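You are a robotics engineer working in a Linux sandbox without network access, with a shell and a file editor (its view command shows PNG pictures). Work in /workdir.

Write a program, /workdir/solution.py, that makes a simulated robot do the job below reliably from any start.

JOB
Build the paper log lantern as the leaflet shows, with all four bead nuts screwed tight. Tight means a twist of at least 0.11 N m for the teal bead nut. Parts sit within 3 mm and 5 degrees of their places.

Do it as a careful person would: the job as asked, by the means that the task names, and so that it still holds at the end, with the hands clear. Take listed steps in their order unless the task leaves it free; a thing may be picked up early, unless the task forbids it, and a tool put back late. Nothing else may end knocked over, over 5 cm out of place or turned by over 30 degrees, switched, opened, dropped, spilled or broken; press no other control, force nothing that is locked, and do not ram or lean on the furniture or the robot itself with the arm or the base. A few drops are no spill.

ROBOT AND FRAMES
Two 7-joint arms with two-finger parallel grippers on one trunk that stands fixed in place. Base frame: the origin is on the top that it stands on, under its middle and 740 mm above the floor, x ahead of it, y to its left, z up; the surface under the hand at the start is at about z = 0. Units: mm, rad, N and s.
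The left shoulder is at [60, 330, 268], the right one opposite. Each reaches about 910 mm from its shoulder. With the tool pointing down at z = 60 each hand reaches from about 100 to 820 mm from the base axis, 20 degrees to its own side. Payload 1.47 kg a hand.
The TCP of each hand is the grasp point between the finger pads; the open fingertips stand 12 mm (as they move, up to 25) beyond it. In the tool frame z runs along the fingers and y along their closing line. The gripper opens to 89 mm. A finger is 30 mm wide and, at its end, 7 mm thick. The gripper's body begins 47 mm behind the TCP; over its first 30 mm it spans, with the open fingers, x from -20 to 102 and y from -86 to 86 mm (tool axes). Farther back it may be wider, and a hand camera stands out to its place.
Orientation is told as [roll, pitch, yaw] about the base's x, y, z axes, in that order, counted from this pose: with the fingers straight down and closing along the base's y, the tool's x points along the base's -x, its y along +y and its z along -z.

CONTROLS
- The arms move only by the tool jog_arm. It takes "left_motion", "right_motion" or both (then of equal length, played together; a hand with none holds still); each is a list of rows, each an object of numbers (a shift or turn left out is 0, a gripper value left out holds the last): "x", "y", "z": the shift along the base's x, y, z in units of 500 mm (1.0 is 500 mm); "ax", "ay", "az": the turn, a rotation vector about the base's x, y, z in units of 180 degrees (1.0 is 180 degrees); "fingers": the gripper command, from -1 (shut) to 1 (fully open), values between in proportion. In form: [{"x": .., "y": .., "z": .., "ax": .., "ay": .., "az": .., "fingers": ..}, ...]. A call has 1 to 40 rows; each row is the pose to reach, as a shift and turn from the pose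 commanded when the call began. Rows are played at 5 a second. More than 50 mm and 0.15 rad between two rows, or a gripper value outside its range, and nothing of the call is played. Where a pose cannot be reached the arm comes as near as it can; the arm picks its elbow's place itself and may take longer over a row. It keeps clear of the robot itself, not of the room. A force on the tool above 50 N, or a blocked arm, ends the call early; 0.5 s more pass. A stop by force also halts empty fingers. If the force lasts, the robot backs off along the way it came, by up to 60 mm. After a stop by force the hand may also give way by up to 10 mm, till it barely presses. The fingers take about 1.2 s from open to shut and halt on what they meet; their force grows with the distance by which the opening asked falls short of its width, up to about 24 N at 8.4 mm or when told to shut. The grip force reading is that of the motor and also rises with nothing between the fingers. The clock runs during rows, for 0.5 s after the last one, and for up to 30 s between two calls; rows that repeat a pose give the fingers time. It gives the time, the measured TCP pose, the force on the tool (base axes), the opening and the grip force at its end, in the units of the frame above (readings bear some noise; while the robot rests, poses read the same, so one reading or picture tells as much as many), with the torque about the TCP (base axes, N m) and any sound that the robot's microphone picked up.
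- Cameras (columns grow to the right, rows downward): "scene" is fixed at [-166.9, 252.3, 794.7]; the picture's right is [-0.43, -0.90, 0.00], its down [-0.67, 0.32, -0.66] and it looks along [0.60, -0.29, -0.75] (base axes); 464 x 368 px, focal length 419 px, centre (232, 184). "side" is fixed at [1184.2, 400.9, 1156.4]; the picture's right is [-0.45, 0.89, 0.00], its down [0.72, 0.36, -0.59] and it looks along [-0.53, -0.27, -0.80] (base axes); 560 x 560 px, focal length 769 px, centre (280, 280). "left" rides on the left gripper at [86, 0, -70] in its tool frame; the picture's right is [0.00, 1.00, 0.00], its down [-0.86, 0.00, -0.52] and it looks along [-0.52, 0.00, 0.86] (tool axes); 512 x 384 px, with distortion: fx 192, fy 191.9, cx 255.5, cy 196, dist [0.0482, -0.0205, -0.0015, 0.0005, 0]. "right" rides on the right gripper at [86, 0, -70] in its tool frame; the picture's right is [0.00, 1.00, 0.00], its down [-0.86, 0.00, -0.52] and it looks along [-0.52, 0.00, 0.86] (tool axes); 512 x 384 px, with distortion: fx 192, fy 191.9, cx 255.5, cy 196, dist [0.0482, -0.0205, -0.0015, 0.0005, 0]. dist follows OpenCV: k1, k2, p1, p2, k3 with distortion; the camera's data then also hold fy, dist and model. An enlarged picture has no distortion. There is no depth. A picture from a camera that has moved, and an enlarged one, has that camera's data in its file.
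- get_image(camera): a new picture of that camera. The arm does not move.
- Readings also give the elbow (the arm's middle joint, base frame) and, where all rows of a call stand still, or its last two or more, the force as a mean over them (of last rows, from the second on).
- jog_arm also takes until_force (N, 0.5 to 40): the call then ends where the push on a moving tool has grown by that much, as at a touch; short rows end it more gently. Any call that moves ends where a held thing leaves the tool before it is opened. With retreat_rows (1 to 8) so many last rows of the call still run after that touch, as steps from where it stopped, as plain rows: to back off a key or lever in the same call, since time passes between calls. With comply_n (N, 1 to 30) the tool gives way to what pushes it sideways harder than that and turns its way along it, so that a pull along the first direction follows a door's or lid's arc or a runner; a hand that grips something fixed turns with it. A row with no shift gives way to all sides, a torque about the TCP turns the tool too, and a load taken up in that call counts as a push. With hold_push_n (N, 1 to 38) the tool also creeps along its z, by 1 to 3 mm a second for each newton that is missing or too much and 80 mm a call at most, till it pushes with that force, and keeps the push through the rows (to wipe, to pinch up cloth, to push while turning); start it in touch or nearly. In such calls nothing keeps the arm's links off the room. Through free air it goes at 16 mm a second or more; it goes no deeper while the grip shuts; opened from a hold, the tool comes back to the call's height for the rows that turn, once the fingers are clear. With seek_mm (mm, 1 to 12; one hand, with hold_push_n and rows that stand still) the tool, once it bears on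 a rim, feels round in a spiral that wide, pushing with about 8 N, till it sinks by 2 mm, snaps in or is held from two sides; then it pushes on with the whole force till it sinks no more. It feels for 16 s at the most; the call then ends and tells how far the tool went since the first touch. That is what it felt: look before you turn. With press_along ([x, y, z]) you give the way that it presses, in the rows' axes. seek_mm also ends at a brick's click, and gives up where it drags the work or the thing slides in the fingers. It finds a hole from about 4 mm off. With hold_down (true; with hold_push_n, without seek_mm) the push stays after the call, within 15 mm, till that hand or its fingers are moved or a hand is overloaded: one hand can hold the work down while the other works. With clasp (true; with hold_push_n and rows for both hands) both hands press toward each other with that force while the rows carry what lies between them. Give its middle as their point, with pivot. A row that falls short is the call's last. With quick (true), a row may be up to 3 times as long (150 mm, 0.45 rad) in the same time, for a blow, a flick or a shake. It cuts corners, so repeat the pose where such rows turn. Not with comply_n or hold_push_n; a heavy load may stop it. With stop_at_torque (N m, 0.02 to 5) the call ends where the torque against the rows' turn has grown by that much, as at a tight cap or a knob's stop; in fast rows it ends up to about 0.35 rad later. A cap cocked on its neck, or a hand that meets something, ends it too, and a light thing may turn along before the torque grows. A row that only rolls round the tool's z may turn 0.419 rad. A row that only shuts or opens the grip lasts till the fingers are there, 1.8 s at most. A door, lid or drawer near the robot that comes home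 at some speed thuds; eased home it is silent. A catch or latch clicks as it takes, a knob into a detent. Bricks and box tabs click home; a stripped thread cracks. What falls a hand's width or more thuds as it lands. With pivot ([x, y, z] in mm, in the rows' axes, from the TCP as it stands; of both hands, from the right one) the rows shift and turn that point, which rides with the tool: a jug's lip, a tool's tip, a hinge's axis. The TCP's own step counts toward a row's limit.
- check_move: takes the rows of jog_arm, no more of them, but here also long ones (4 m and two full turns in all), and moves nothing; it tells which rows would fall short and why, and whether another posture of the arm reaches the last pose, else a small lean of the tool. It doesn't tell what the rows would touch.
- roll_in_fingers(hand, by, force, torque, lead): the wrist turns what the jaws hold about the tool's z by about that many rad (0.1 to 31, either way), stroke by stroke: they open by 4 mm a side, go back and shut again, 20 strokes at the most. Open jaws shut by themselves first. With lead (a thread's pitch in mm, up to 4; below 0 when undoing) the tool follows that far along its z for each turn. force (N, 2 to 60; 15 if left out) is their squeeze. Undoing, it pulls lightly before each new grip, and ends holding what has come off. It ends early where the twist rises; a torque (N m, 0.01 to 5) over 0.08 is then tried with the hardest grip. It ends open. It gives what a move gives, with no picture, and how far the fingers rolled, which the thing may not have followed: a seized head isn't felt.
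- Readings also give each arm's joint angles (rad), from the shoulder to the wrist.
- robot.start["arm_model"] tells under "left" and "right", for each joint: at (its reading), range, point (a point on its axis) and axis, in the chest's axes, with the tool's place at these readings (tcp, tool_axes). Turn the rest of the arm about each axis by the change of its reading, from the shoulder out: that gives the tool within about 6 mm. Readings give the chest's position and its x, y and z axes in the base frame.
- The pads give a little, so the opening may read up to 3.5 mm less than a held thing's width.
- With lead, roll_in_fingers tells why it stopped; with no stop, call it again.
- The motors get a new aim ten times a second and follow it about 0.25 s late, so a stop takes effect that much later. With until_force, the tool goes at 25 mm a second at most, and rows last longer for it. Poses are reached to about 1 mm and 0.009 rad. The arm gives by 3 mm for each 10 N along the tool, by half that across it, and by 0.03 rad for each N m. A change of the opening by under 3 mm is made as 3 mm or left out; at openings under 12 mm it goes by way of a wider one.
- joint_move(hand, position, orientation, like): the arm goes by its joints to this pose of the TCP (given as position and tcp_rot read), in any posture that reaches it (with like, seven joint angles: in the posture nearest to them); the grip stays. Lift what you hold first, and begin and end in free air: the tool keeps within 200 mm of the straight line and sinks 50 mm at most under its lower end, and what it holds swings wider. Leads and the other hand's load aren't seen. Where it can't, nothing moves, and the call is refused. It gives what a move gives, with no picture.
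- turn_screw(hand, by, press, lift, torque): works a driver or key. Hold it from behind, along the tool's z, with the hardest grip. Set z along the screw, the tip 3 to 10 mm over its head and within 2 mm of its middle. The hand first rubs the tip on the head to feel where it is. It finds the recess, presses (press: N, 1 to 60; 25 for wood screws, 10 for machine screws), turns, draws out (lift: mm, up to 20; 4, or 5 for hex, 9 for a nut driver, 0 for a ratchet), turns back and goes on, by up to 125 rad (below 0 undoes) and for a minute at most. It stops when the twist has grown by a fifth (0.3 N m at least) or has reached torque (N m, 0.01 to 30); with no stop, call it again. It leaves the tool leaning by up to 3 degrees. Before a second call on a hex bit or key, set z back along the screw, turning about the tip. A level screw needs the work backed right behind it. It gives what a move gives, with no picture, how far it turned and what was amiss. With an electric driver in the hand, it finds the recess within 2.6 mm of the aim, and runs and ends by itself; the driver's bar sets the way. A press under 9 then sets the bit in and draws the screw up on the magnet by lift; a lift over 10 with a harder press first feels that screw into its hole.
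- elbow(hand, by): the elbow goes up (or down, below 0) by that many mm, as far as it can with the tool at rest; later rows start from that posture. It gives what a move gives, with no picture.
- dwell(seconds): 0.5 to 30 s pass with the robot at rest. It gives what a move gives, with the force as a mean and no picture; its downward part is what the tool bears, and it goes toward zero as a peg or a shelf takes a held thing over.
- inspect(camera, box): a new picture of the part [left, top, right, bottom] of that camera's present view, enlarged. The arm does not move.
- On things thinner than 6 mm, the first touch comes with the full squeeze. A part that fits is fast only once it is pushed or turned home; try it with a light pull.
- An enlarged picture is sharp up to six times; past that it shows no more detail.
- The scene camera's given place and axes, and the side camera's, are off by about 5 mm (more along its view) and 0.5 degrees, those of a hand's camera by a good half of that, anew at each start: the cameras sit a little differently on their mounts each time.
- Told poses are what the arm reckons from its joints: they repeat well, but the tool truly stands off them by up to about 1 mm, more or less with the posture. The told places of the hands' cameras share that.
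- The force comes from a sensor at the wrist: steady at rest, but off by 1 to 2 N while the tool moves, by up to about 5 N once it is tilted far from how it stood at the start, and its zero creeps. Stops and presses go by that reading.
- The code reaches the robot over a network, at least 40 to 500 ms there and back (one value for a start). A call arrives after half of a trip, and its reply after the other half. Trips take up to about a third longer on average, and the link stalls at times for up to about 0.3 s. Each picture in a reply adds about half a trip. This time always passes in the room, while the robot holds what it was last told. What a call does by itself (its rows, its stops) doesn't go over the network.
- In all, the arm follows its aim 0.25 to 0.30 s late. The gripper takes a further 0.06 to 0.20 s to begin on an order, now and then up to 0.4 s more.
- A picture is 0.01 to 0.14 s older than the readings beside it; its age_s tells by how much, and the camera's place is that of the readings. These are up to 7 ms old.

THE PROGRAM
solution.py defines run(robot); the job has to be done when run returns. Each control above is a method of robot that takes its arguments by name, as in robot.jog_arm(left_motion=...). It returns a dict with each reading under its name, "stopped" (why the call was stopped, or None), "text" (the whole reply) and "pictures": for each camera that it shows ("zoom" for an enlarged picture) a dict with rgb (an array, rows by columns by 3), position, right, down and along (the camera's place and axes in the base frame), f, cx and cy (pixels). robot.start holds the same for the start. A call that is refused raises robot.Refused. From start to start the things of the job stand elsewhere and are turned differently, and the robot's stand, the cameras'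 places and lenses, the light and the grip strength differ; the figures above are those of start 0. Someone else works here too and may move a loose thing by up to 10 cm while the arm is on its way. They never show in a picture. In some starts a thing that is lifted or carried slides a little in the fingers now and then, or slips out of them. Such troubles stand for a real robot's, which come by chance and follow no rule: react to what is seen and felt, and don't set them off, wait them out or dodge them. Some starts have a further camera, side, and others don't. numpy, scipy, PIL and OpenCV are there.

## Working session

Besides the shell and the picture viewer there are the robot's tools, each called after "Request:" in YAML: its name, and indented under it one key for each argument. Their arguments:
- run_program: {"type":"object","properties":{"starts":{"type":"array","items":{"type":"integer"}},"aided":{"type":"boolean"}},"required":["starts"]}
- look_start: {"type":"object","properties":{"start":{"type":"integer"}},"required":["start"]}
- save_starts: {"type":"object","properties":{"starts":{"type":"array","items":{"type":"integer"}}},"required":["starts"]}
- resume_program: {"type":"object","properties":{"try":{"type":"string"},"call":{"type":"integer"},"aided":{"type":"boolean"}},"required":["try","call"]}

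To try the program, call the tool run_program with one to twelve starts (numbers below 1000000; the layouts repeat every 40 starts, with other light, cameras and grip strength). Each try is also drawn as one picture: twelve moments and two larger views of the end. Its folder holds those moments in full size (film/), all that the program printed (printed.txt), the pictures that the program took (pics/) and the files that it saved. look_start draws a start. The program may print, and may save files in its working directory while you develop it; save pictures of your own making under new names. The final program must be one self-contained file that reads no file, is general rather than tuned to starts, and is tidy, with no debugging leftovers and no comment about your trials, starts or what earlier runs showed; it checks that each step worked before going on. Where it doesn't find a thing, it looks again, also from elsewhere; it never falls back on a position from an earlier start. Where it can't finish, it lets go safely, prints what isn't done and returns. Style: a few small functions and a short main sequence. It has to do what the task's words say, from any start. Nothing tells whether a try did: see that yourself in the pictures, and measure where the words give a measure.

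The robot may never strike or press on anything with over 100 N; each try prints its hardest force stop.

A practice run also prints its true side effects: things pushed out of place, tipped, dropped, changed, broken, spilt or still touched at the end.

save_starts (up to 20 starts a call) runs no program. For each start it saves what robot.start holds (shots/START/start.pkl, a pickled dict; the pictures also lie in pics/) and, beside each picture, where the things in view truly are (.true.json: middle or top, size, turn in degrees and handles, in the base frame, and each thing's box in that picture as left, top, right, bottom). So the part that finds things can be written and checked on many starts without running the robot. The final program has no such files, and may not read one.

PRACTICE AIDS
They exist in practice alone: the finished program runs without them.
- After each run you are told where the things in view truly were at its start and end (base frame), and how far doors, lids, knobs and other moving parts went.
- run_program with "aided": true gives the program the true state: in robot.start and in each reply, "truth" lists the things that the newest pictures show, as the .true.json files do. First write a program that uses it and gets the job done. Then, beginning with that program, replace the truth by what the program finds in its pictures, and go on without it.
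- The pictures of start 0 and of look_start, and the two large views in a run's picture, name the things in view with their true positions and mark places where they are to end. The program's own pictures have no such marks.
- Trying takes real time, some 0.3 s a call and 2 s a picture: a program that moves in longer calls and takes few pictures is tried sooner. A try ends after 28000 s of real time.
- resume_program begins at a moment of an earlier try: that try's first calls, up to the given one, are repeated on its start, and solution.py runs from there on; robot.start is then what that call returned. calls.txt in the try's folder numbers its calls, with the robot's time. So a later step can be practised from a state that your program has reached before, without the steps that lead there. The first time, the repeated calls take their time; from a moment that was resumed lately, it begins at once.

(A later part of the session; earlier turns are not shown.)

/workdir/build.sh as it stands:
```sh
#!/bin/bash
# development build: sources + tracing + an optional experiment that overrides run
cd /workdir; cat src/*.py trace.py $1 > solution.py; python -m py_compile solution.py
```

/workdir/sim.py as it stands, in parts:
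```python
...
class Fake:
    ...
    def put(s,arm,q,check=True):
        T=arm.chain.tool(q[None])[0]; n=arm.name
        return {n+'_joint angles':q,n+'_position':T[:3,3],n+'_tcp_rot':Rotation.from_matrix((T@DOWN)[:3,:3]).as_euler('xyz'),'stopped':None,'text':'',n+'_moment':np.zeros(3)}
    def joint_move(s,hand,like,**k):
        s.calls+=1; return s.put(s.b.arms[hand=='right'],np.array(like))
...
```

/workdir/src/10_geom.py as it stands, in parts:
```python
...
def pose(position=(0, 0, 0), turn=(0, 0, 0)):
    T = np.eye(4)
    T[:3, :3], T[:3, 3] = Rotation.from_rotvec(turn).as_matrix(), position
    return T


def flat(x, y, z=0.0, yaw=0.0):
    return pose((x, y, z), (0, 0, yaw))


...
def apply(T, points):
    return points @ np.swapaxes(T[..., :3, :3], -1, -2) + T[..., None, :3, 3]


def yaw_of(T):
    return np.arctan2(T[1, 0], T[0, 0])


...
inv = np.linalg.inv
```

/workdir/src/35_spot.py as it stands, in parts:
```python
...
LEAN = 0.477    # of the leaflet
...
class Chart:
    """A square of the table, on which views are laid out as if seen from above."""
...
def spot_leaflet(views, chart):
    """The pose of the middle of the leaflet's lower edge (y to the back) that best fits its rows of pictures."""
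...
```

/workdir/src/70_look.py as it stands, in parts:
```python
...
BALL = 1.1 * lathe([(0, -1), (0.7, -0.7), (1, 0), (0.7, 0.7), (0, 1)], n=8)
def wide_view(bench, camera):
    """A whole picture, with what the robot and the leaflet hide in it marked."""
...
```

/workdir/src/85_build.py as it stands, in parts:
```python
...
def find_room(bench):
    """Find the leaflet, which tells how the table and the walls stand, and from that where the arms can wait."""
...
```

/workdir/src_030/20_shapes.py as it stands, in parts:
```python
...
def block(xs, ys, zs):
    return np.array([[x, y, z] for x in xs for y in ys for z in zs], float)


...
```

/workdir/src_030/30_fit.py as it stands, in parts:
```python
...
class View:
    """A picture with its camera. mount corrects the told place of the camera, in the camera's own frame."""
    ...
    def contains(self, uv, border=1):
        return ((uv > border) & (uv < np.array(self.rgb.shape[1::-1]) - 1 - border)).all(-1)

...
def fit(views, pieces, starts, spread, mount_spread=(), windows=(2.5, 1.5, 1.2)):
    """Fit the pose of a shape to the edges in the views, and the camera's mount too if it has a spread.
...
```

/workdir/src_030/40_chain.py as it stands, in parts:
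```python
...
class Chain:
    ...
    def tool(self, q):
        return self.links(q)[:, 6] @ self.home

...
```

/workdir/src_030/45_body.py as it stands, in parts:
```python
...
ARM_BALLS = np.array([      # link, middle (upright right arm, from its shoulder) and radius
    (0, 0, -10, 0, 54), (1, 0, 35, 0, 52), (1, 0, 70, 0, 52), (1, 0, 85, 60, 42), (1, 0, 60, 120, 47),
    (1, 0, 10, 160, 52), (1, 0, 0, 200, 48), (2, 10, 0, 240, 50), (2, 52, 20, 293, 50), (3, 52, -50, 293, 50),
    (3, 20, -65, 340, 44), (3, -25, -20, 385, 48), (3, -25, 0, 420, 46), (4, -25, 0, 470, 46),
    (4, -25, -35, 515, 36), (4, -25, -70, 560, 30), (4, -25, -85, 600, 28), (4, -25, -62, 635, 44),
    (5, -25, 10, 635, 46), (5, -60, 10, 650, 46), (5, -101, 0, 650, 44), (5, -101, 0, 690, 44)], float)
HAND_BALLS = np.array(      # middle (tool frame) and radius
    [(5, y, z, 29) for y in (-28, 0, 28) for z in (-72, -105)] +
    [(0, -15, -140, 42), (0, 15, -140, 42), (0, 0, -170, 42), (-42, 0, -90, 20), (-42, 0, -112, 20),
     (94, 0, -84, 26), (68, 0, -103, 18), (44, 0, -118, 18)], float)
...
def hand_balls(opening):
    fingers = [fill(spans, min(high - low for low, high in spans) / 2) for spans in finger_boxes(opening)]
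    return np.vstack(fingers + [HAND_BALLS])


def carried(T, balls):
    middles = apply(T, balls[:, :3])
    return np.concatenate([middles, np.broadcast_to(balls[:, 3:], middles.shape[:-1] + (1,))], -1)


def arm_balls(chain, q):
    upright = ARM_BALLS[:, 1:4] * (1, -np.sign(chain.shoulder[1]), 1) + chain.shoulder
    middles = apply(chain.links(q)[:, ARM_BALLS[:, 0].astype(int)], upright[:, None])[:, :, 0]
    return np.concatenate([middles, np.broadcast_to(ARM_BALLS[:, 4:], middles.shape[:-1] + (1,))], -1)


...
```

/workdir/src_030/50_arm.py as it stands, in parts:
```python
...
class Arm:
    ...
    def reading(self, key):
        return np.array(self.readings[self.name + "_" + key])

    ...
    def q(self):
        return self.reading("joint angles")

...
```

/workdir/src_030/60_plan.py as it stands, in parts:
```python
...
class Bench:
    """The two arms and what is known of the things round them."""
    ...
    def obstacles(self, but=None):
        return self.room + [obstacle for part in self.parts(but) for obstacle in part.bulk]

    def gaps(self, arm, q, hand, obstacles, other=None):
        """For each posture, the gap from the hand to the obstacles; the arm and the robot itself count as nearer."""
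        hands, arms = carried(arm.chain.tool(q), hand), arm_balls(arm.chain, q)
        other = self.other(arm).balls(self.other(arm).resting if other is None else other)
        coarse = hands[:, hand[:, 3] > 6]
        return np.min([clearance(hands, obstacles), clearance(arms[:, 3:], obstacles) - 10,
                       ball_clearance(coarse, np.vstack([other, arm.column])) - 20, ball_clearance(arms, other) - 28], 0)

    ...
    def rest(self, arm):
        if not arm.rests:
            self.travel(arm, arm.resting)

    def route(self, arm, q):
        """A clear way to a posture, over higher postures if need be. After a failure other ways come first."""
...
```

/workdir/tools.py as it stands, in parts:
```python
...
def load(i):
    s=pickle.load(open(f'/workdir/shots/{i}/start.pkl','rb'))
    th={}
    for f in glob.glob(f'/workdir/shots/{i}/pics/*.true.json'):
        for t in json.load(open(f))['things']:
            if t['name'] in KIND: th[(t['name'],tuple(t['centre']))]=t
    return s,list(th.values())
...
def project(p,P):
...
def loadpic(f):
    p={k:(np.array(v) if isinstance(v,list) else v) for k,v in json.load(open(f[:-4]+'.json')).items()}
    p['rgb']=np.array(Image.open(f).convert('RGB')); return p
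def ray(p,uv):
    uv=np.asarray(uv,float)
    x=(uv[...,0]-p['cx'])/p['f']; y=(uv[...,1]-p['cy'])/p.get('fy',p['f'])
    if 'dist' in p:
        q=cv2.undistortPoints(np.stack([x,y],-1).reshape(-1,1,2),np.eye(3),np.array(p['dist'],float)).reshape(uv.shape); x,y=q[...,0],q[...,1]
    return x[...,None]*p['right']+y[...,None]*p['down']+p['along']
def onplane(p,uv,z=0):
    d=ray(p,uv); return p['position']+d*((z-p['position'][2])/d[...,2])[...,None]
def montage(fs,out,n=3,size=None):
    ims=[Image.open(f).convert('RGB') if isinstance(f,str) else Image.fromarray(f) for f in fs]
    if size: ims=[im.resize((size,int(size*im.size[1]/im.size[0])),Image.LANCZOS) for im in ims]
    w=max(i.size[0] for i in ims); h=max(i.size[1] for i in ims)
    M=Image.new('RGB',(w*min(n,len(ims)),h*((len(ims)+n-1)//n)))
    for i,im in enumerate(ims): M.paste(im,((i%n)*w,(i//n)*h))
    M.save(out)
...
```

```bash
cd /workdir && sed -n 5p runs/034_start76/trace.txt | cut -c200-600; cat > t33.py <<'E'
from sim import *
s,th=load(76); f=Fake(s); b=f.b=Bench(f); f.get_image=lambda camera:s
find_room(b); print(b.leaflet[:2,3],np.degrees(yaw_of(b.leaflet)),L[36][:2,3],np.degrees(yaw_of(L[36])))
for a in b.arms: b.readings.update(f.put(a,a.q)); a.aim=a.tool
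b.rest(b.arms[0]); arm=b.arms[1]; q=arm.resting; chain=arm.chain
print('start',arm.q.round(2),arm.tool[:3,3].round(),'rest',q.round(2), chain.tool(q[None])[0][:3,3].round())
r=b.route(arm,q); print([x.round(2) for x in r])
for qq in np.linspace(arm.q,r[0],9):
    B=carried(inv(b.leaflet),np.vstack([arm_balls(chain,qq[None])[0],carried(chain.tool(qq[None])[0],HAND_BALLS)])); k=(B[:,1]+B[:,3]).argmax()
    print(chain.tool(qq[None])[0][:3,3].round(),k,B[k].round(),(B[k,1]+B[k,3]).round(), b.gaps(arm,qq[None],hand_balls(88),b.obstacles(),b.arms[0].q).round())
E
python t33.py; ls runs/034_start76/pics | head -20 | tr '\n' ' '
```

```text
.0] w=88.9/0.0 {'the right forearm leant on something, up to 41 N': '', 'hardest press of base, trunk or arm so far': '41 N', 'stops so far': 1}
[ 458. -276.] -175.00000000000003 [ 466. -260.] 180.0
start [ 0.84 -0.36 -0.21  2.14 -0.08  1.36 -2.48] [ 373. -120.  316.] rest [-0.1  -0.67 -0.    2.06 -0.    1.75  0.  ] [ 319. -356.  420.]
[array([-0.1 , -0.67, -0.  ,  2.06, -0.  ,  1.75,  0.  ])]
[ 373. -120.  316.] 9 [407. 107. 557.  50.] 157.0 [40.]
[ 380. -155.  331.] 9 [426. 111. 555.  50.] 161.0 [39.]
[ 382. -190.  346.] 9 [445. 111. 553.  50.] 161.0 [39.]
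[ 380. -223.  360.] 9 [465. 108. 550.  50.] 158.0 [40.]
[ 375. -255.  373.] 10 [435. 108. 577.  44.] 152.0 [40.]
[ 365. -285.  386.] 10 [456. 103. 576.  44.] 147.0 [40.]
[ 352. -312.  398.] 16 [220. 114. 641.  28.] 142.0 [40.]
[ 336. -336.  410.] 16 [245. 125. 651.  28.] 153.0 [40.]
[ 319. -356.  420.] 16 [271. 130. 661.  28.] 158.0 [40.]
000_left.json 000_left.png 000_right.json 000_right.png 000_scene.json 000_scene.png 000_side.json 000_side.png 001_scene.json 001_scene.png 002_right.json 002_right.png 003_left.json 003_left.png 004_side.json 004_side.png 011_right.json 011_right.png 013_scene.json 013_scene.png 
```

```bash
cd /workdir && cat > t34.py <<'E'
from sim import *
from multiprocessing import Pool
BOARD=apply(pose(turn=(-LEAN,0,0)),block((-210,210),[0],(0,298)))
def coarse(i):
    s,th=load(i); f=Fake(s); b=f.b=Bench(f); f.get_image=lambda camera:s
    views=[wide_view(b,c) for c in b.cameras]
    return i,(spot_leaflet(views,Chart((350,0),700,8))[0],views)
if __name__=='__main__':
    import os
    if not os.path.exists('coarse.pkl'):
        def enc(i):
            i,(T,vs)=coarse(i); return i,(T,[v.__dict__ for v in vs])
        globals()['enc']=enc
        pickle.dump(dict(Pool(2).map(enc,list(range(40))+list(range(160,200))+[76,79])),open('coarse.pkl','wb'))
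    C=pickle.load(open('coarse.pkl','rb')); R={}
    for i,(T0,ds) in C.items():
        views=[]
        for d in ds:
            v=View.__new__(View); v.__dict__=d; views.append(v)
        T,share=fit(views,[BOARD],[T0]*len(views),(15,15,.01,1e-4,1e-4,.1),windows=eval(sys.argv[1])); R[i]=T
        C[i]=(T0,share)
    fm=lambda T:f'{T[0,3]:6.0f}{T[1,3]:6.0f}{np.degrees(yaw_of(T))%360:7.1f}'
    for k in range(40):
        print(k,' | '.join(fm(C[i][0])+' ->'+fm(R[i]) for i in C if i%40==k))
    D=np.array([[*(inv(R[k])@R[k+160])[:2,3],np.degrees(yaw_of(inv(R[k])@R[k+160]))] for k in range(40)]); print(D.std(0),np.abs(D).max(0))
E
OMP_NUM_THREADS=1 timeout 570 python t34.py '(20,14,10,7,5)'
```

```text
0    466  -268  180.0 ->   463  -269  180.3 |    466  -268  180.0 ->   465  -270  181.5
1    522   204  270.0 ->   531   201  270.8 |    530   204  270.0 ->   532   200  271.3
2    506   -52  315.0 ->   503   -58  316.0 |    506   -52  315.0 ->   505   -51  316.1
3    418  -244  180.0 ->   424  -247  181.6 |    418  -252  180.0 ->   419  -246  181.8
4    426  -228  185.0 ->   419  -233  184.1 |    426  -228  185.0 ->   430  -227  183.8
5    514    44  220.0 ->   515    49  221.7 |    514    36  225.0 ->   515    41  221.2
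6    530  -252  180.0 ->   526  -255  180.1 |    530  -252  180.0 ->   528  -255  180.4
7    498    52  225.0 ->   500    53  224.4 |    498    52  225.0 ->   501    52  223.9
8    570  -116  270.0 ->   569  -116  269.0 |    570  -116  270.0 ->   571  -115  268.8
9    506    52  225.0 ->   504    51  226.1 |    506    60  225.0 ->   505    56  226.6
10    442  -268  180.0 ->   441  -269  181.4 |    442  -268  180.0 ->   443  -273  180.9
11    514   -92  270.0 ->   514   -89  269.7 |    522   -92  270.0 ->   518   -93  269.2
12    410  -276  180.0 ->   410  -275  181.7 |    402  -276  185.0 ->   407  -273  182.3
13    442  -276  180.0 ->   441  -277  180.3 |    442  -268  180.0 ->   438  -274  180.0
14    466  -260  180.0 ->   467  -265  179.0 |    466  -260  180.0 ->   472  -263  178.6
15    450  -268  180.0 ->   446  -270  181.6 |    442  -268  180.0 ->   443  -263  181.3
16    442  -268  185.0 ->   448  -262  183.1 |    450  -268  185.0 ->   453  -261  183.1
17    410  -268  180.0 ->   415  -268  181.3 |    418  -276  180.0 ->   417  -275  181.2
18    530    92  225.0 ->   528    97  224.5 |    530   100  225.0 ->   531   105  222.7
19    458  -244  180.0 ->   455  -248  181.6 |    458  -260  180.0 ->   462  -254  180.6
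20    442  -260  180.0 ->   435  -266  178.9 |    442  -260  180.0 ->   439  -265  177.9
21    506    -4  225.0 ->   504    -5  225.1 |    506    -4  225.0 ->   505    -4  225.9
22    490  -260  180.0 ->   492  -260  180.5 |    498  -260  180.0 ->   501  -259  180.8
23    546   236  275.0 ->   547   237  273.2 |    546   228  275.0 ->   546   231  273.2
24    450  -260  180.0 ->   449  -262  180.1 |    458  -260  180.0 ->   459  -260  178.6
25    450  -260  180.0 ->   453  -264  179.8 |    450  -260  180.0 ->   449  -260  179.8
26    538   220  270.0 ->   537   222  267.7 |    538   212  270.0 ->   538   218  269.8
27    434  -260  180.0 ->   437  -260  177.5 |    434  -260  180.0 ->   434  -263  178.2
28    498  -260  180.0 ->   502  -261  176.5 |    506  -260  180.0 ->   510  -263  176.1
29    522  -268  180.0 ->   518  -266  178.9 |    522  -268  180.0 ->   526  -267  177.6
30    378  -236  180.0 ->   382  -239  177.6 |    394  -236  180.0 ->   397  -237  177.2
31    554   -52  270.0 ->   557   -51  270.1 |    562   -52  270.0 ->   560   -50  269.7
32    482  -260  180.0 ->   479  -265  180.0 |    466  -268  180.0 ->   471  -266  179.5
33    530    92  225.0 ->   530    89  225.6 |    522    84  225.0 ->   527    81  225.7
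34    450  -268  180.0 ->   452  -266  177.3 |    442  -260  180.0 ->   444  -259  177.3
35    450  -260  180.0 ->   451  -260  179.7 |    450  -252  180.0 ->   450  -255  178.5
36    466  -260  180.0 ->   466  -260  181.5 |    466  -276  185.0 ->   469  -273  182.9 |    458  -276  185.0 ->   461  -269  182.7
37    554   156  270.0 ->   553   160  268.9 |    554   156  270.0 ->   556   157  269.1
38    466   -28  315.0 ->   467   -33  315.6 |    458   -28  315.0 ->   459   -27  314.9
39    426  -260  180.0 ->   428  -261  178.5 |    434  -260  180.0 ->   435  -261  178.4 |    434  -252  180.0 ->   435  -259  178.9
[5.75798898 3.96273441 0.75914185] [14.90354486 12.82250052  2.13539328]
```

```bash
cd /workdir && cat > t35.py <<'E'
from sim import *
ims=[]
s,th=load(76); T=flat(464,-264,0,np.radians(182))
for cam in ('scene','side'): print(cam,s['pictures'][cam]['position'])
for fn in ('000_scene','000_side','013_scene','016_side'):
    import glob
    if not glob.glob(f'runs/034_start76/pics/{fn}.png'): continue
    v=View(loadpic(f'runs/034_start76/pics/{fn}.png')); im=cv2.resize(v.rgb,None,fx=1.5,fy=1.5)
    for y,c in ((190,(255,0,0)),(220,(0,255,0)),(250,(0,0,255))):
        pts=apply(T,block(np.arange(-800,801,25),[y],[0])); uv=v.project(pts)*1.5
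        for u in uv: cv2.circle(im,tuple(int(a) for a in u),1,c,-1)
    ims.append(im)
montage(ims[:6],'/tmp/a.png',2)
E
python t35.py; ls runs/034_start76/pics | grep png | head -14 | tr '\n' ' '
```

```text
scene [1122.1  356.4  765.6]
side [-233.8  318.6  765.7]
000_left.png 000_right.png 000_scene.png 000_side.png 001_scene.png 002_right.png 003_left.png 004_side.png 011_right.png 013_scene.png 014_right.png 015_left.png 017_side.png 023_left.png 
```

View /tmp/a.png

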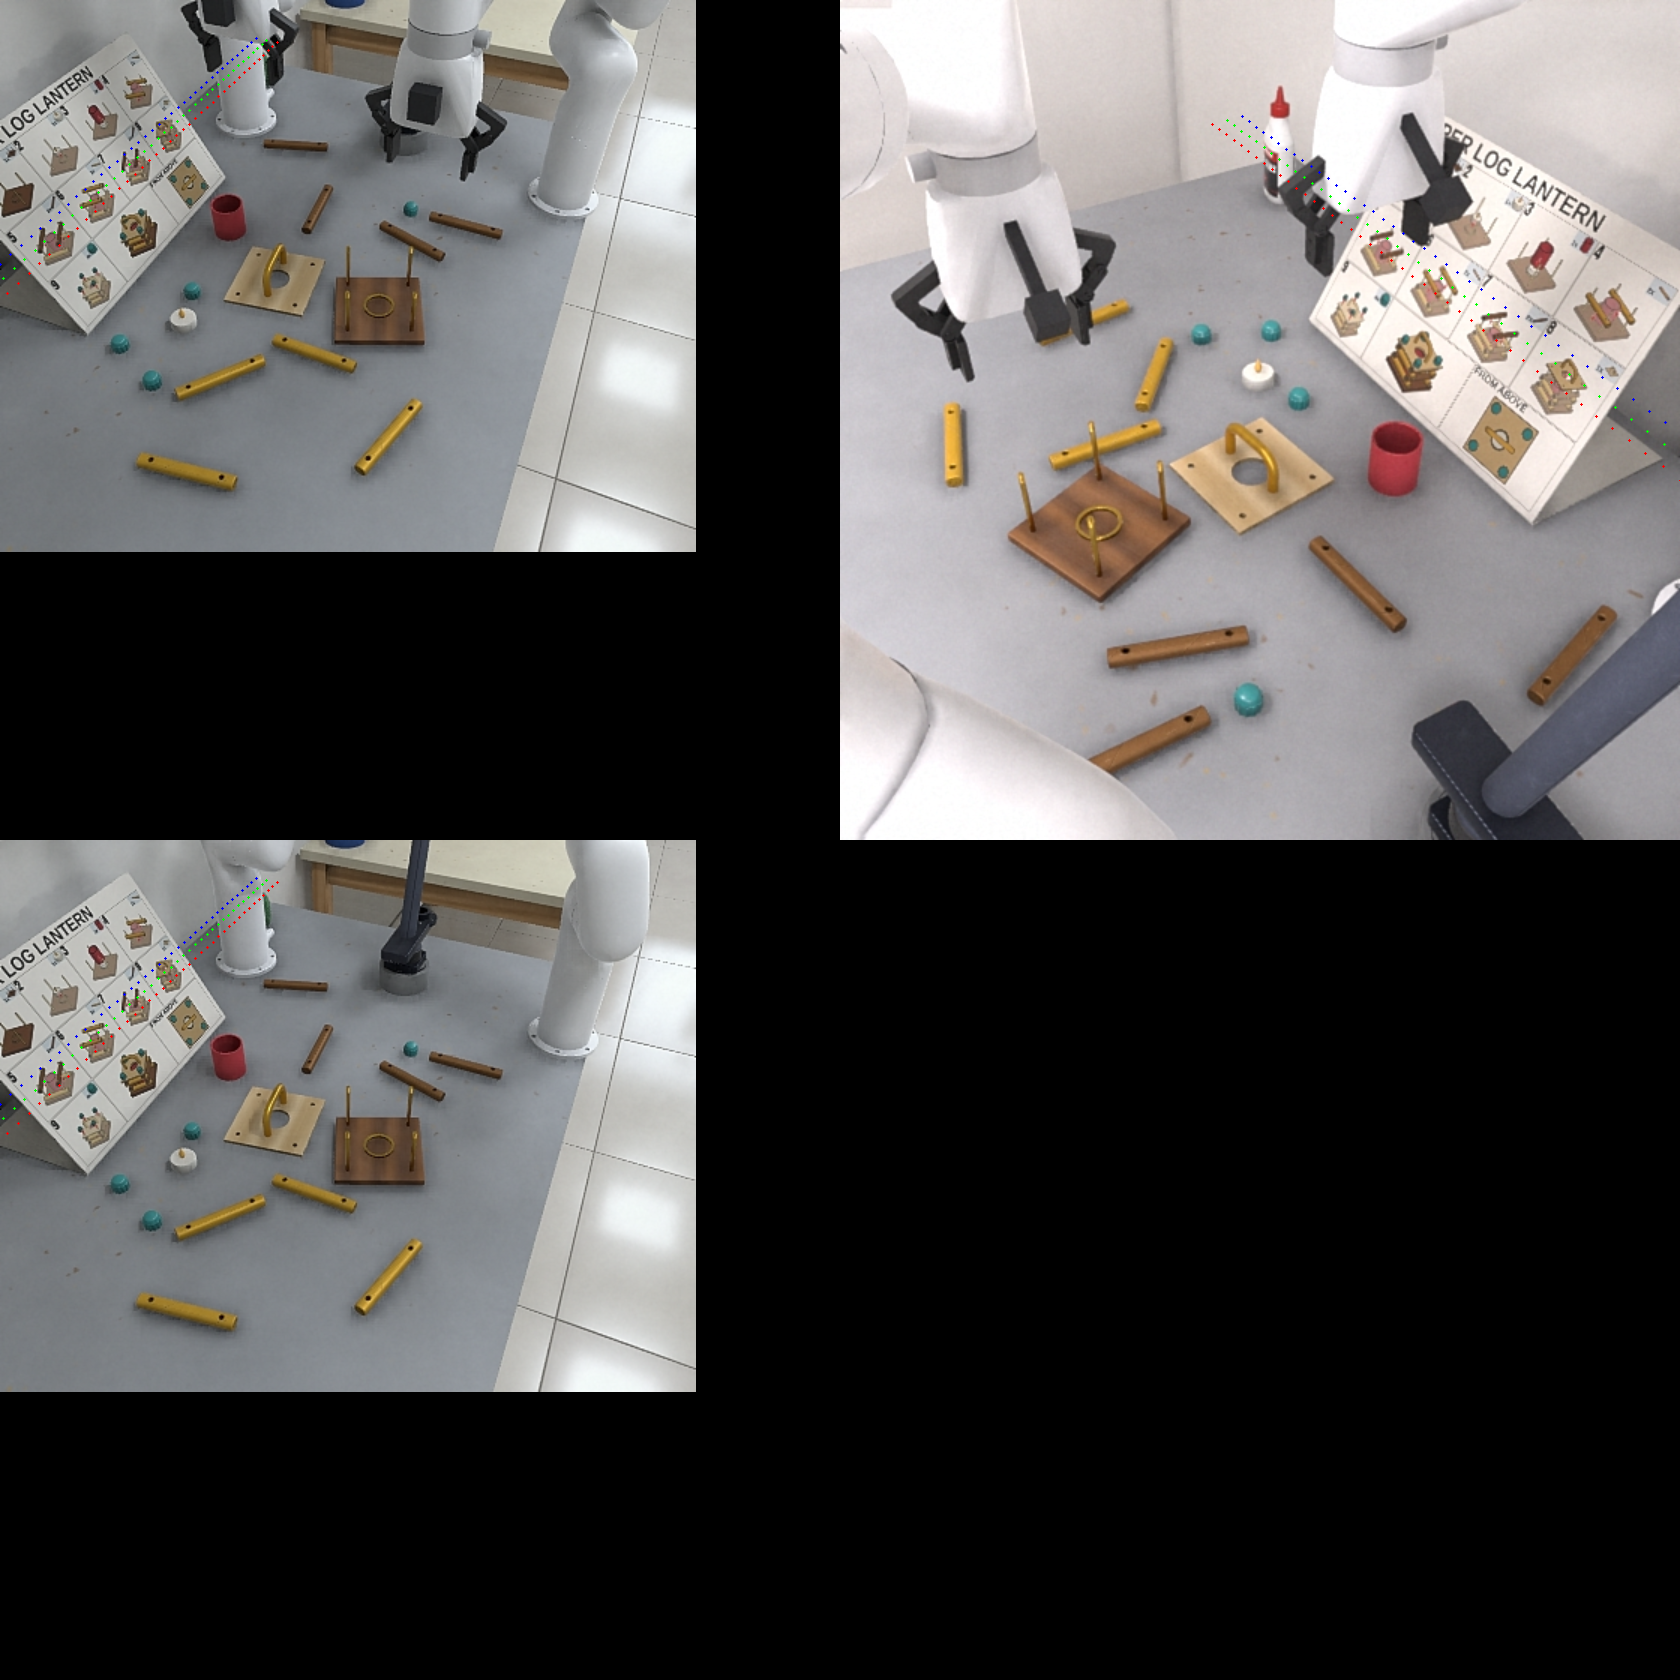

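```bash
cd /workdir && cat > exp_first.py <<'E'


def run(robot):
    bench = Bench(robot); find_room(bench)
    for arm in bench.arms:
        print(arm.name, "start", arm.q, arm.reading("elbow"), "rest", arm.resting.round(2))
        for _ in range(2):
            try:
                bench.rest(arm)
            except Trouble as t:
                print(t, arm.q, arm.reading("elbow"), bench.readings["text"])
                for camera in bench.cameras: robot.get_image(camera=camera)
        print(arm.q, arm.reading("elbow"))
E
./build.sh exp_first.py
```

```text
(no output)
```

Request:
run_program:
  starts: [76]
  aided: true

```text
start 76: the program ran to its end; ended at 34 s after 13 calls; force stops 0; side effects: none; picture: runs/036_start76/film.png
truly, at the start (base frame, mm): lantern base middle [458.0, 125.0, 48.0], turned 23.0 degrees; battery tea light middle [595.0, -136.0, 18.0], turned 129.0 degrees; red card shade middle [379.0, -182.0, 30.0], turned -61.0 degrees; gold paper log middle [574.0, 70.0, 8.0], turned -91.0 degrees; gold paper log middle [663.0, -30.0, 8.0], turned 142.0 degrees; brown paper log middle [288.0, 118.0, 8.0], turned -107.0 degrees; brown paper log middle [107.0, -190.0, 8.0], turned -73.0 degrees; gold paper log middle [806.0, 5.0, 8.0], turned -82.0 degrees; gold paper log middle [658.0, 218.0, 8.0], turned -15.0 degrees; brown paper log middle [272.0, -64.0, 8.0], turned 7.0 degrees; brown paper log middle [213.0, 191.0, 8.0], turned 90.0 degrees; lantern top frame middle [458.0, -52.0, 30.0], turned -172.0 degrees; teal bead nut middle [706.0, -115.0, 11.0], turned -132.0 degrees; teal bead nut middle [670.0, -196.0, 11.0], turned 0.0 degrees; teal bead nut middle [537.0, -158.0, 11.0], turned 98.0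 degrees; teal bead nut middle [208.0, 88.0, 11.0], turned -4.0 degrees
truly, at the end (base frame, mm): lantern base middle [458.0, 125.0, 48.0], turned 23.0 degrees; battery tea light middle [595.0, -136.0, 18.0], turned 129.0 degrees; red card shade middle [379.0, -182.0, 30.0], turned -61.0 degrees; gold paper log middle [574.0, 70.0, 8.0], turned -91.0 degrees; gold paper log middle [663.0, -30.0, 8.0], turned 142.0 degrees; brown paper log middle [288.0, 118.0, 8.0], turned -107.0 degrees; brown paper log middle [107.0, -190.0, 8.0], turned -73.0 degrees; gold paper log middle [806.0, 5.0, 8.0], turned -82.0 degrees; gold paper log middle [658.0, 218.0, 8.0], turned -15.0 degrees; brown paper log middle [272.0, -64.0, 8.0], turned 7.0 degrees; brown paper log middle [213.0, 191.0, 8.0], turned 90.0 degrees; lantern top frame middle [458.0, -52.0, 30.0], turned -172.0 degrees; teal bead nut middle [706.0, -115.0, 11.0], turned -132.0 degrees; teal bead nut middle [670.0, -196.0, 11.0], turned 0.0 degrees; teal bead nut middle [537.0, -158.0, 11.0], turned 98.0 degrees; teal bead nut middle [208.0, 88.0, 11.0], turned -4.0 degrees
left start [ 1.019 -0.304 -0.545  2.155 -0.164  1.253 -2.595] [ 60.  383.1 560.9] rest [-2.   -0.28 -0.    1.78 -0.    1.65  0.  ]
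[-1.925 -0.288 -0.059  1.785 -0.017  1.642  0.016] [ 68.  297.9 564. ]
right start [ 0.843 -0.358 -0.211  2.136 -0.075  1.356 -2.482] [  32. -378.  560.] rest [-0.1  -0.67 -0.    2.06 -0.    1.75  0.  ]
the arm did not get to its place (stopped (right hand): the arm was blocked (forearm on something outside); the commanded pose is now the measured one) [ 0.607 -0.398 -0.101  2.129 -0.033  1.408 -2.131] [   9. -372.  558.] time_s: 28.3
left_position: [-98.4, 675.0, 419.9]
left_tcp_rot: [-0.002, 0.004, -1.145]
left_contact_force: [0.3, 0.0, 0.0]
left_moment: [0.01, 0.04, 0.0]
left_grip_width: 88.9
left_finger_force: 0.0
left_joint angles: [-1.923, -0.288, -0.061, 1.785, -0.019, 1.642, 0.014]
left_elbow: [68.0, 297.9, 564.0]
right_position: [380.2, -160.4, 332.6]
right_tcp_rot: [0.004, 0.005, -0.488]
right_contact_force: [0.2, -0.1, 0.0]
right_moment: [0.02, 0.03, 0.0]
right_grip_width: 88.9
right_finger_force: 0.1
right_joint angles: [0.607, -0.398, -0.101, 2.129, -0.033, 1.408, -2.131]
right_elbow: [9.0, -372.0, 558.0]
the right forearm leant on something, up to 42 N
chest position: [-0.1, -0.1, 267.8]
chest axes: [[1.0, 0.0, 0.0], [0.0, 1.0, 0.0], [0.0, 0.0, 1.0]]
hardest press of base, trunk or arm so far: 42 N
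stops so far: 1
stopped (right hand): the arm was blocked (forearm on something outside); the commanded pose is now the measured one
[-1.010e-01 -6.670e-01 -2.000e-03  2.061e+00  2.000e-03  1.745e+00
  0.000e+00] [ -78.9 -316.   531.2]
```

```bash
cd /workdir && cat > t36.py <<'E'
from sim import *
s,th=load(76); f=Fake(s); b=f.b=Bench(f); arm=b.arms[1]
q=np.array([0.607,-0.398,-0.101,2.129,-0.033,1.408,-2.131])
B=arm_balls(arm.chain,q[None])[0]; print(np.c_[ARM_BALLS[:,0],B].round()[7:])
T=flat(464,-264,0,np.radians(182)); P=apply(inv(T),np.array([[60,-450,600.]]))
res=[]
for i in list(range(40))+list(range(160,200)):
    s,_=load(i)
    for cam in ('scene','side'):
        v=View(s['pictures'][cam]); uv=v.project(apply(L[i%40],P))
        if v.contains(uv,15).all() and ((apply(L[i%40],P)-v.camera[:3,3])@v.camera[:3,2]>0): res.append((i,cam,uv[0].round()))
print(res)
ims=[]
for i,cam,uv in res[:6]:
    im=load(i)[0]['pictures'][cam]['rgb'].copy(); cv2.circle(im,tuple(int(a) for a in uv),5,(255,0,0),1); ims.append(im)
if ims: montage(ims,'/tmp/a.png',3)
E
python t36.py; ls runs/036_start76/pics | tr '\n' ' '
```

```text
[[   2.   -8. -379.  493.   50.]
 [   2.   -1. -355.  559.   50.]
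 [   3.   34. -415.  557.   50.]
 [   3.   86. -404.  580.   44.]
 [   3.  110. -341.  619.   48.]
 [   3.  130. -306.  614.   46.]
 [   4.  173. -281.  606.   46.]
 [   4.  229. -290.  599.   36.]
 [   4.  285. -298.  591.   30.]
 [   4.  327. -291.  585.   28.]
 [   4.  345. -254.  579.   44.]
 [   5.  310. -192.  580.   46.]
 [   5.  340. -174.  565.   46.]
 [   5.  381. -162.  565.   44.]
 [   5.  381. -162.  525.   44.]]
[(7, 'side', array([117.,  37.])), (198, 'scene', array([444.,  38.]))]
000_left.json 000_left.png 000_right.json 000_right.png 000_scene.json 000_scene.png 000_side.json 000_side.png 001_scene.json 001_scene.png 002_right.json 002_right.png 003_left.json 003_left.png 004_side.json 004_side.png 011_scene.json 011_scene.png 012_right.json 012_right.png 013_left.json 013_left.png 014_side.json 014_side.png 
```

```bash
cd /workdir && cat > exp_first.py <<'E'


def run(robot):
    for pos, ori in (([430, 150, 520], [-1.5, 0, -0.8]), ([430, 100, 520], [-1.5, 0, -0.2])):
        try:
            r = robot.joint_move(hand="left", position=pos, orientation=ori); print(r["stopped"])
            robot.get_image(camera="left")
        except robot.Refused as e:
            print(e)
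E
./build.sh exp_first.py
```

```text
(no output)
```

Request:
resume_program:
  try: "036_start76"
  call: 12

```text
start 76: the program ran to its end; ended at 37 s after 4 calls; force stops 0; side effects: none; picture: runs/037_start76/film.png
truly, at the start (base frame, mm): lantern base middle [458.0, 125.0, 48.0], turned 23.0 degrees; battery tea light middle [595.0, -136.0, 18.0], turned 129.0 degrees; red card shade middle [379.0, -182.0, 30.0], turned -61.0 degrees; gold paper log middle [574.0, 70.0, 8.0], turned -91.0 degrees; gold paper log middle [663.0, -30.0, 8.0], turned 142.0 degrees; brown paper log middle [288.0, 118.0, 8.0], turned -107.0 degrees; brown paper log middle [107.0, -190.0, 8.0], turned -73.0 degrees; gold paper log middle [806.0, 5.0, 8.0], turned -82.0 degrees; gold paper log middle [658.0, 218.0, 8.0], turned -15.0 degrees; brown paper log middle [272.0, -64.0, 8.0], turned 7.0 degrees; brown paper log middle [213.0, 191.0, 8.0], turned 90.0 degrees; lantern top frame middle [458.0, -52.0, 30.0], turned -172.0 degrees; teal bead nut middle [706.0, -115.0, 11.0], turned -132.0 degrees; teal bead nut middle [670.0, -196.0, 11.0], turned 0.0 degrees; teal bead nut middle [537.0, -158.0, 11.0], turned 98.0 degrees; teal bead nut middle [208.0, 88.0, 11.0], turned -4.0 degrees
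truly, at the end (base frame, mm): lantern base middle [458.0, 125.0, 48.0], turned 23.0 degrees; battery tea light middle [595.0, -136.0, 18.0], turned 129.0 degrees; red card shade middle [379.0, -182.0, 30.0], turned -61.0 degrees; gold paper log middle [574.0, 70.0, 8.0], turned -91.0 degrees; gold paper log middle [663.0, -30.0, 8.0], turned 142.0 degrees; brown paper log middle [288.0, 118.0, 8.0], turned -107.0 degrees; brown paper log middle [107.0, -190.0, 8.0], turned -73.0 degrees; gold paper log middle [806.0, 5.0, 8.0], turned -82.0 degrees; gold paper log middle [658.0, 218.0, 8.0], turned -15.0 degrees; brown paper log middle [272.0, -64.0, 8.0], turned 7.0 degrees; brown paper log middle [213.0, 191.0, 8.0], turned 90.0 degrees; lantern top frame middle [458.0, -52.0, 30.0], turned -172.0 degrees; teal bead nut middle [706.0, -115.0, 11.0], turned -132.0 degrees; teal bead nut middle [670.0, -196.0, 11.0], turned 0.0 degrees; teal bead nut middle [537.0, -158.0, 11.0], turned 98.0 degrees; teal bead nut middle [208.0, 88.0, 11.0], turned -4.0 degrees
None
None
```

```bash
cd /workdir && ls runs/037_start76/pics; python -c "
from tools import *
import glob
fs=sorted(glob.glob('runs/037_start76/pics/*left.png'))[-2:]
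montage(fs,'/tmp/a.png',2,900)"
```

```text
015_side.json
015_side.png
018_left.json
018_left.png
020_left.json
020_left.png
```

View /tmp/a.png

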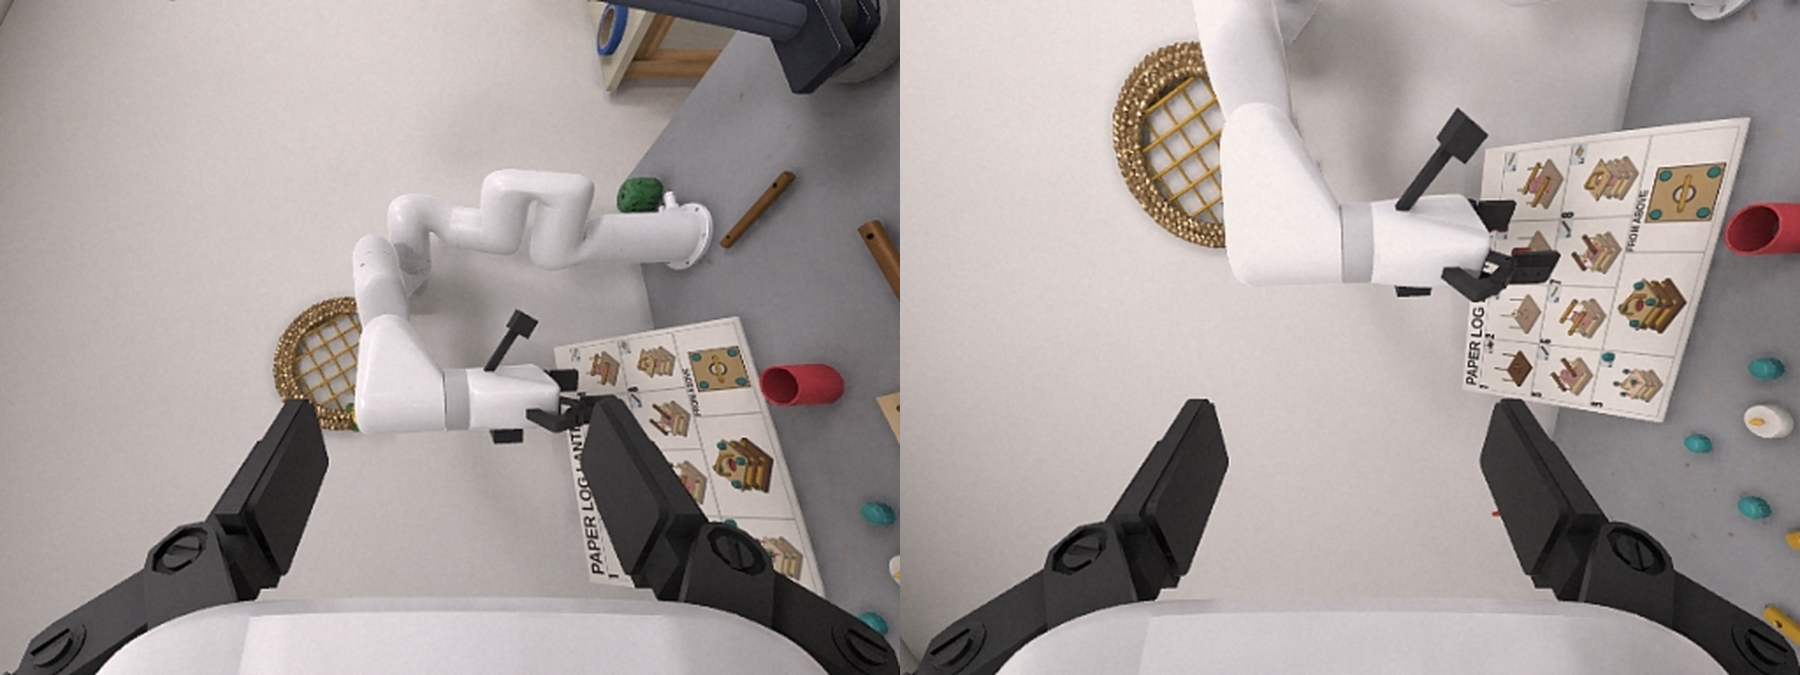

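```bash
cd /workdir && cat > t37.py <<'E'
from sim import *
a=loadpic('runs/037_start76/pics/018_left.png'); b=loadpic('runs/037_start76/pics/020_left.png'); k=512/900
T=flat(464,-264,0,np.radians(182))
for p,uvs in ((a,[(735,72),(640,175),(650,310)]),(b,[(745,2),(725,122),(655,425),(650,470)])):
    P=onplane(p,np.array(uvs)*k); print(P.round(), apply(inv(T),P).round())
print('leaflet corners',onplane(a,np.array([(738,317.)])*k).round(),onplane(b,np.array([(849,117.),(763,421)])*k).round())
def onwall(p,uv,y):
    d=ray(p,np.array(uv)*k); return p['position']+d*((y-p['position'][1])/d[...,1])[...,None]
for y in (-450,-480,-510):
    print(y,onwall(a,[(273,365),(345,297),(335,430)],y).round().tolist(),onwall(b,[(212,130),(295,42),(318,247)],y).round().tolist())
s,th=load(76); f=Fake(s); bb=f.b=Bench(f); arm=bb.arms[1]
q=np.array([0.607,-0.398,-0.101,2.129,-0.033,1.408,-2.131]); B=arm_balls(arm.chain,q[None])[0]
ims=[]
for p in (a,b):
    im=cv2.resize(p['rgb'],None,fx=2,fy=2,interpolation=cv2.INTER_CUBIC); v=View(p)
    for ball in B: cv2.polylines(im,[cv2.convexHull((v.project(ball[:3]+BALL/1.1*ball[3])*2).astype(np.int32))],True,(255,0,0))
    ims.append(im[:500,200:900])
montage(ims,'/tmp/a.png',2)
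E
python t37.py
```

```text
[[-139. -156.    0.]
 [-163. -413.    0.]
 [ 160. -473.    0.]] [[ 599. -129.    0.]
 [ 632.  127.    0.]
 [ 311.  198.    0.]]
[[  41. -482.    0.]
 [ 210. -471.    0.]
 [ 818. -473.    0.]
 [ 935. -459.    0.]] [[ 430.  203.    0.]
 [ 261.  198.    0.]
 [-346.  222.    0.]
 [-464.  211.    0.]]
leaflet corners [[ 251. -267.    0.]] [[ 249. -270.    0.]
 [ 667. -254.    0.]]
-450 [[264.0, -450.0, 845.0], [116.0, -450.0, 704.0], [401.0, -450.0, 715.0]] [[224.0, -450.0, 841.0], [114.0, -450.0, 699.0], [397.0, -450.0, 710.0]]
-480 [[257.0, -480.0, 859.0], [103.0, -480.0, 712.0], [400.0, -480.0, 724.0]] [[218.0, -480.0, 856.0], [102.0, -480.0, 707.0], [398.0, -480.0, 719.0]]
-510 [[250.0, -510.0, 872.0], [90.0, -510.0, 719.0], [399.0, -510.0, 732.0]] [[211.0, -510.0, 871.0], [91.0, -510.0, 715.0], [400.0, -510.0, 727.0]]
```

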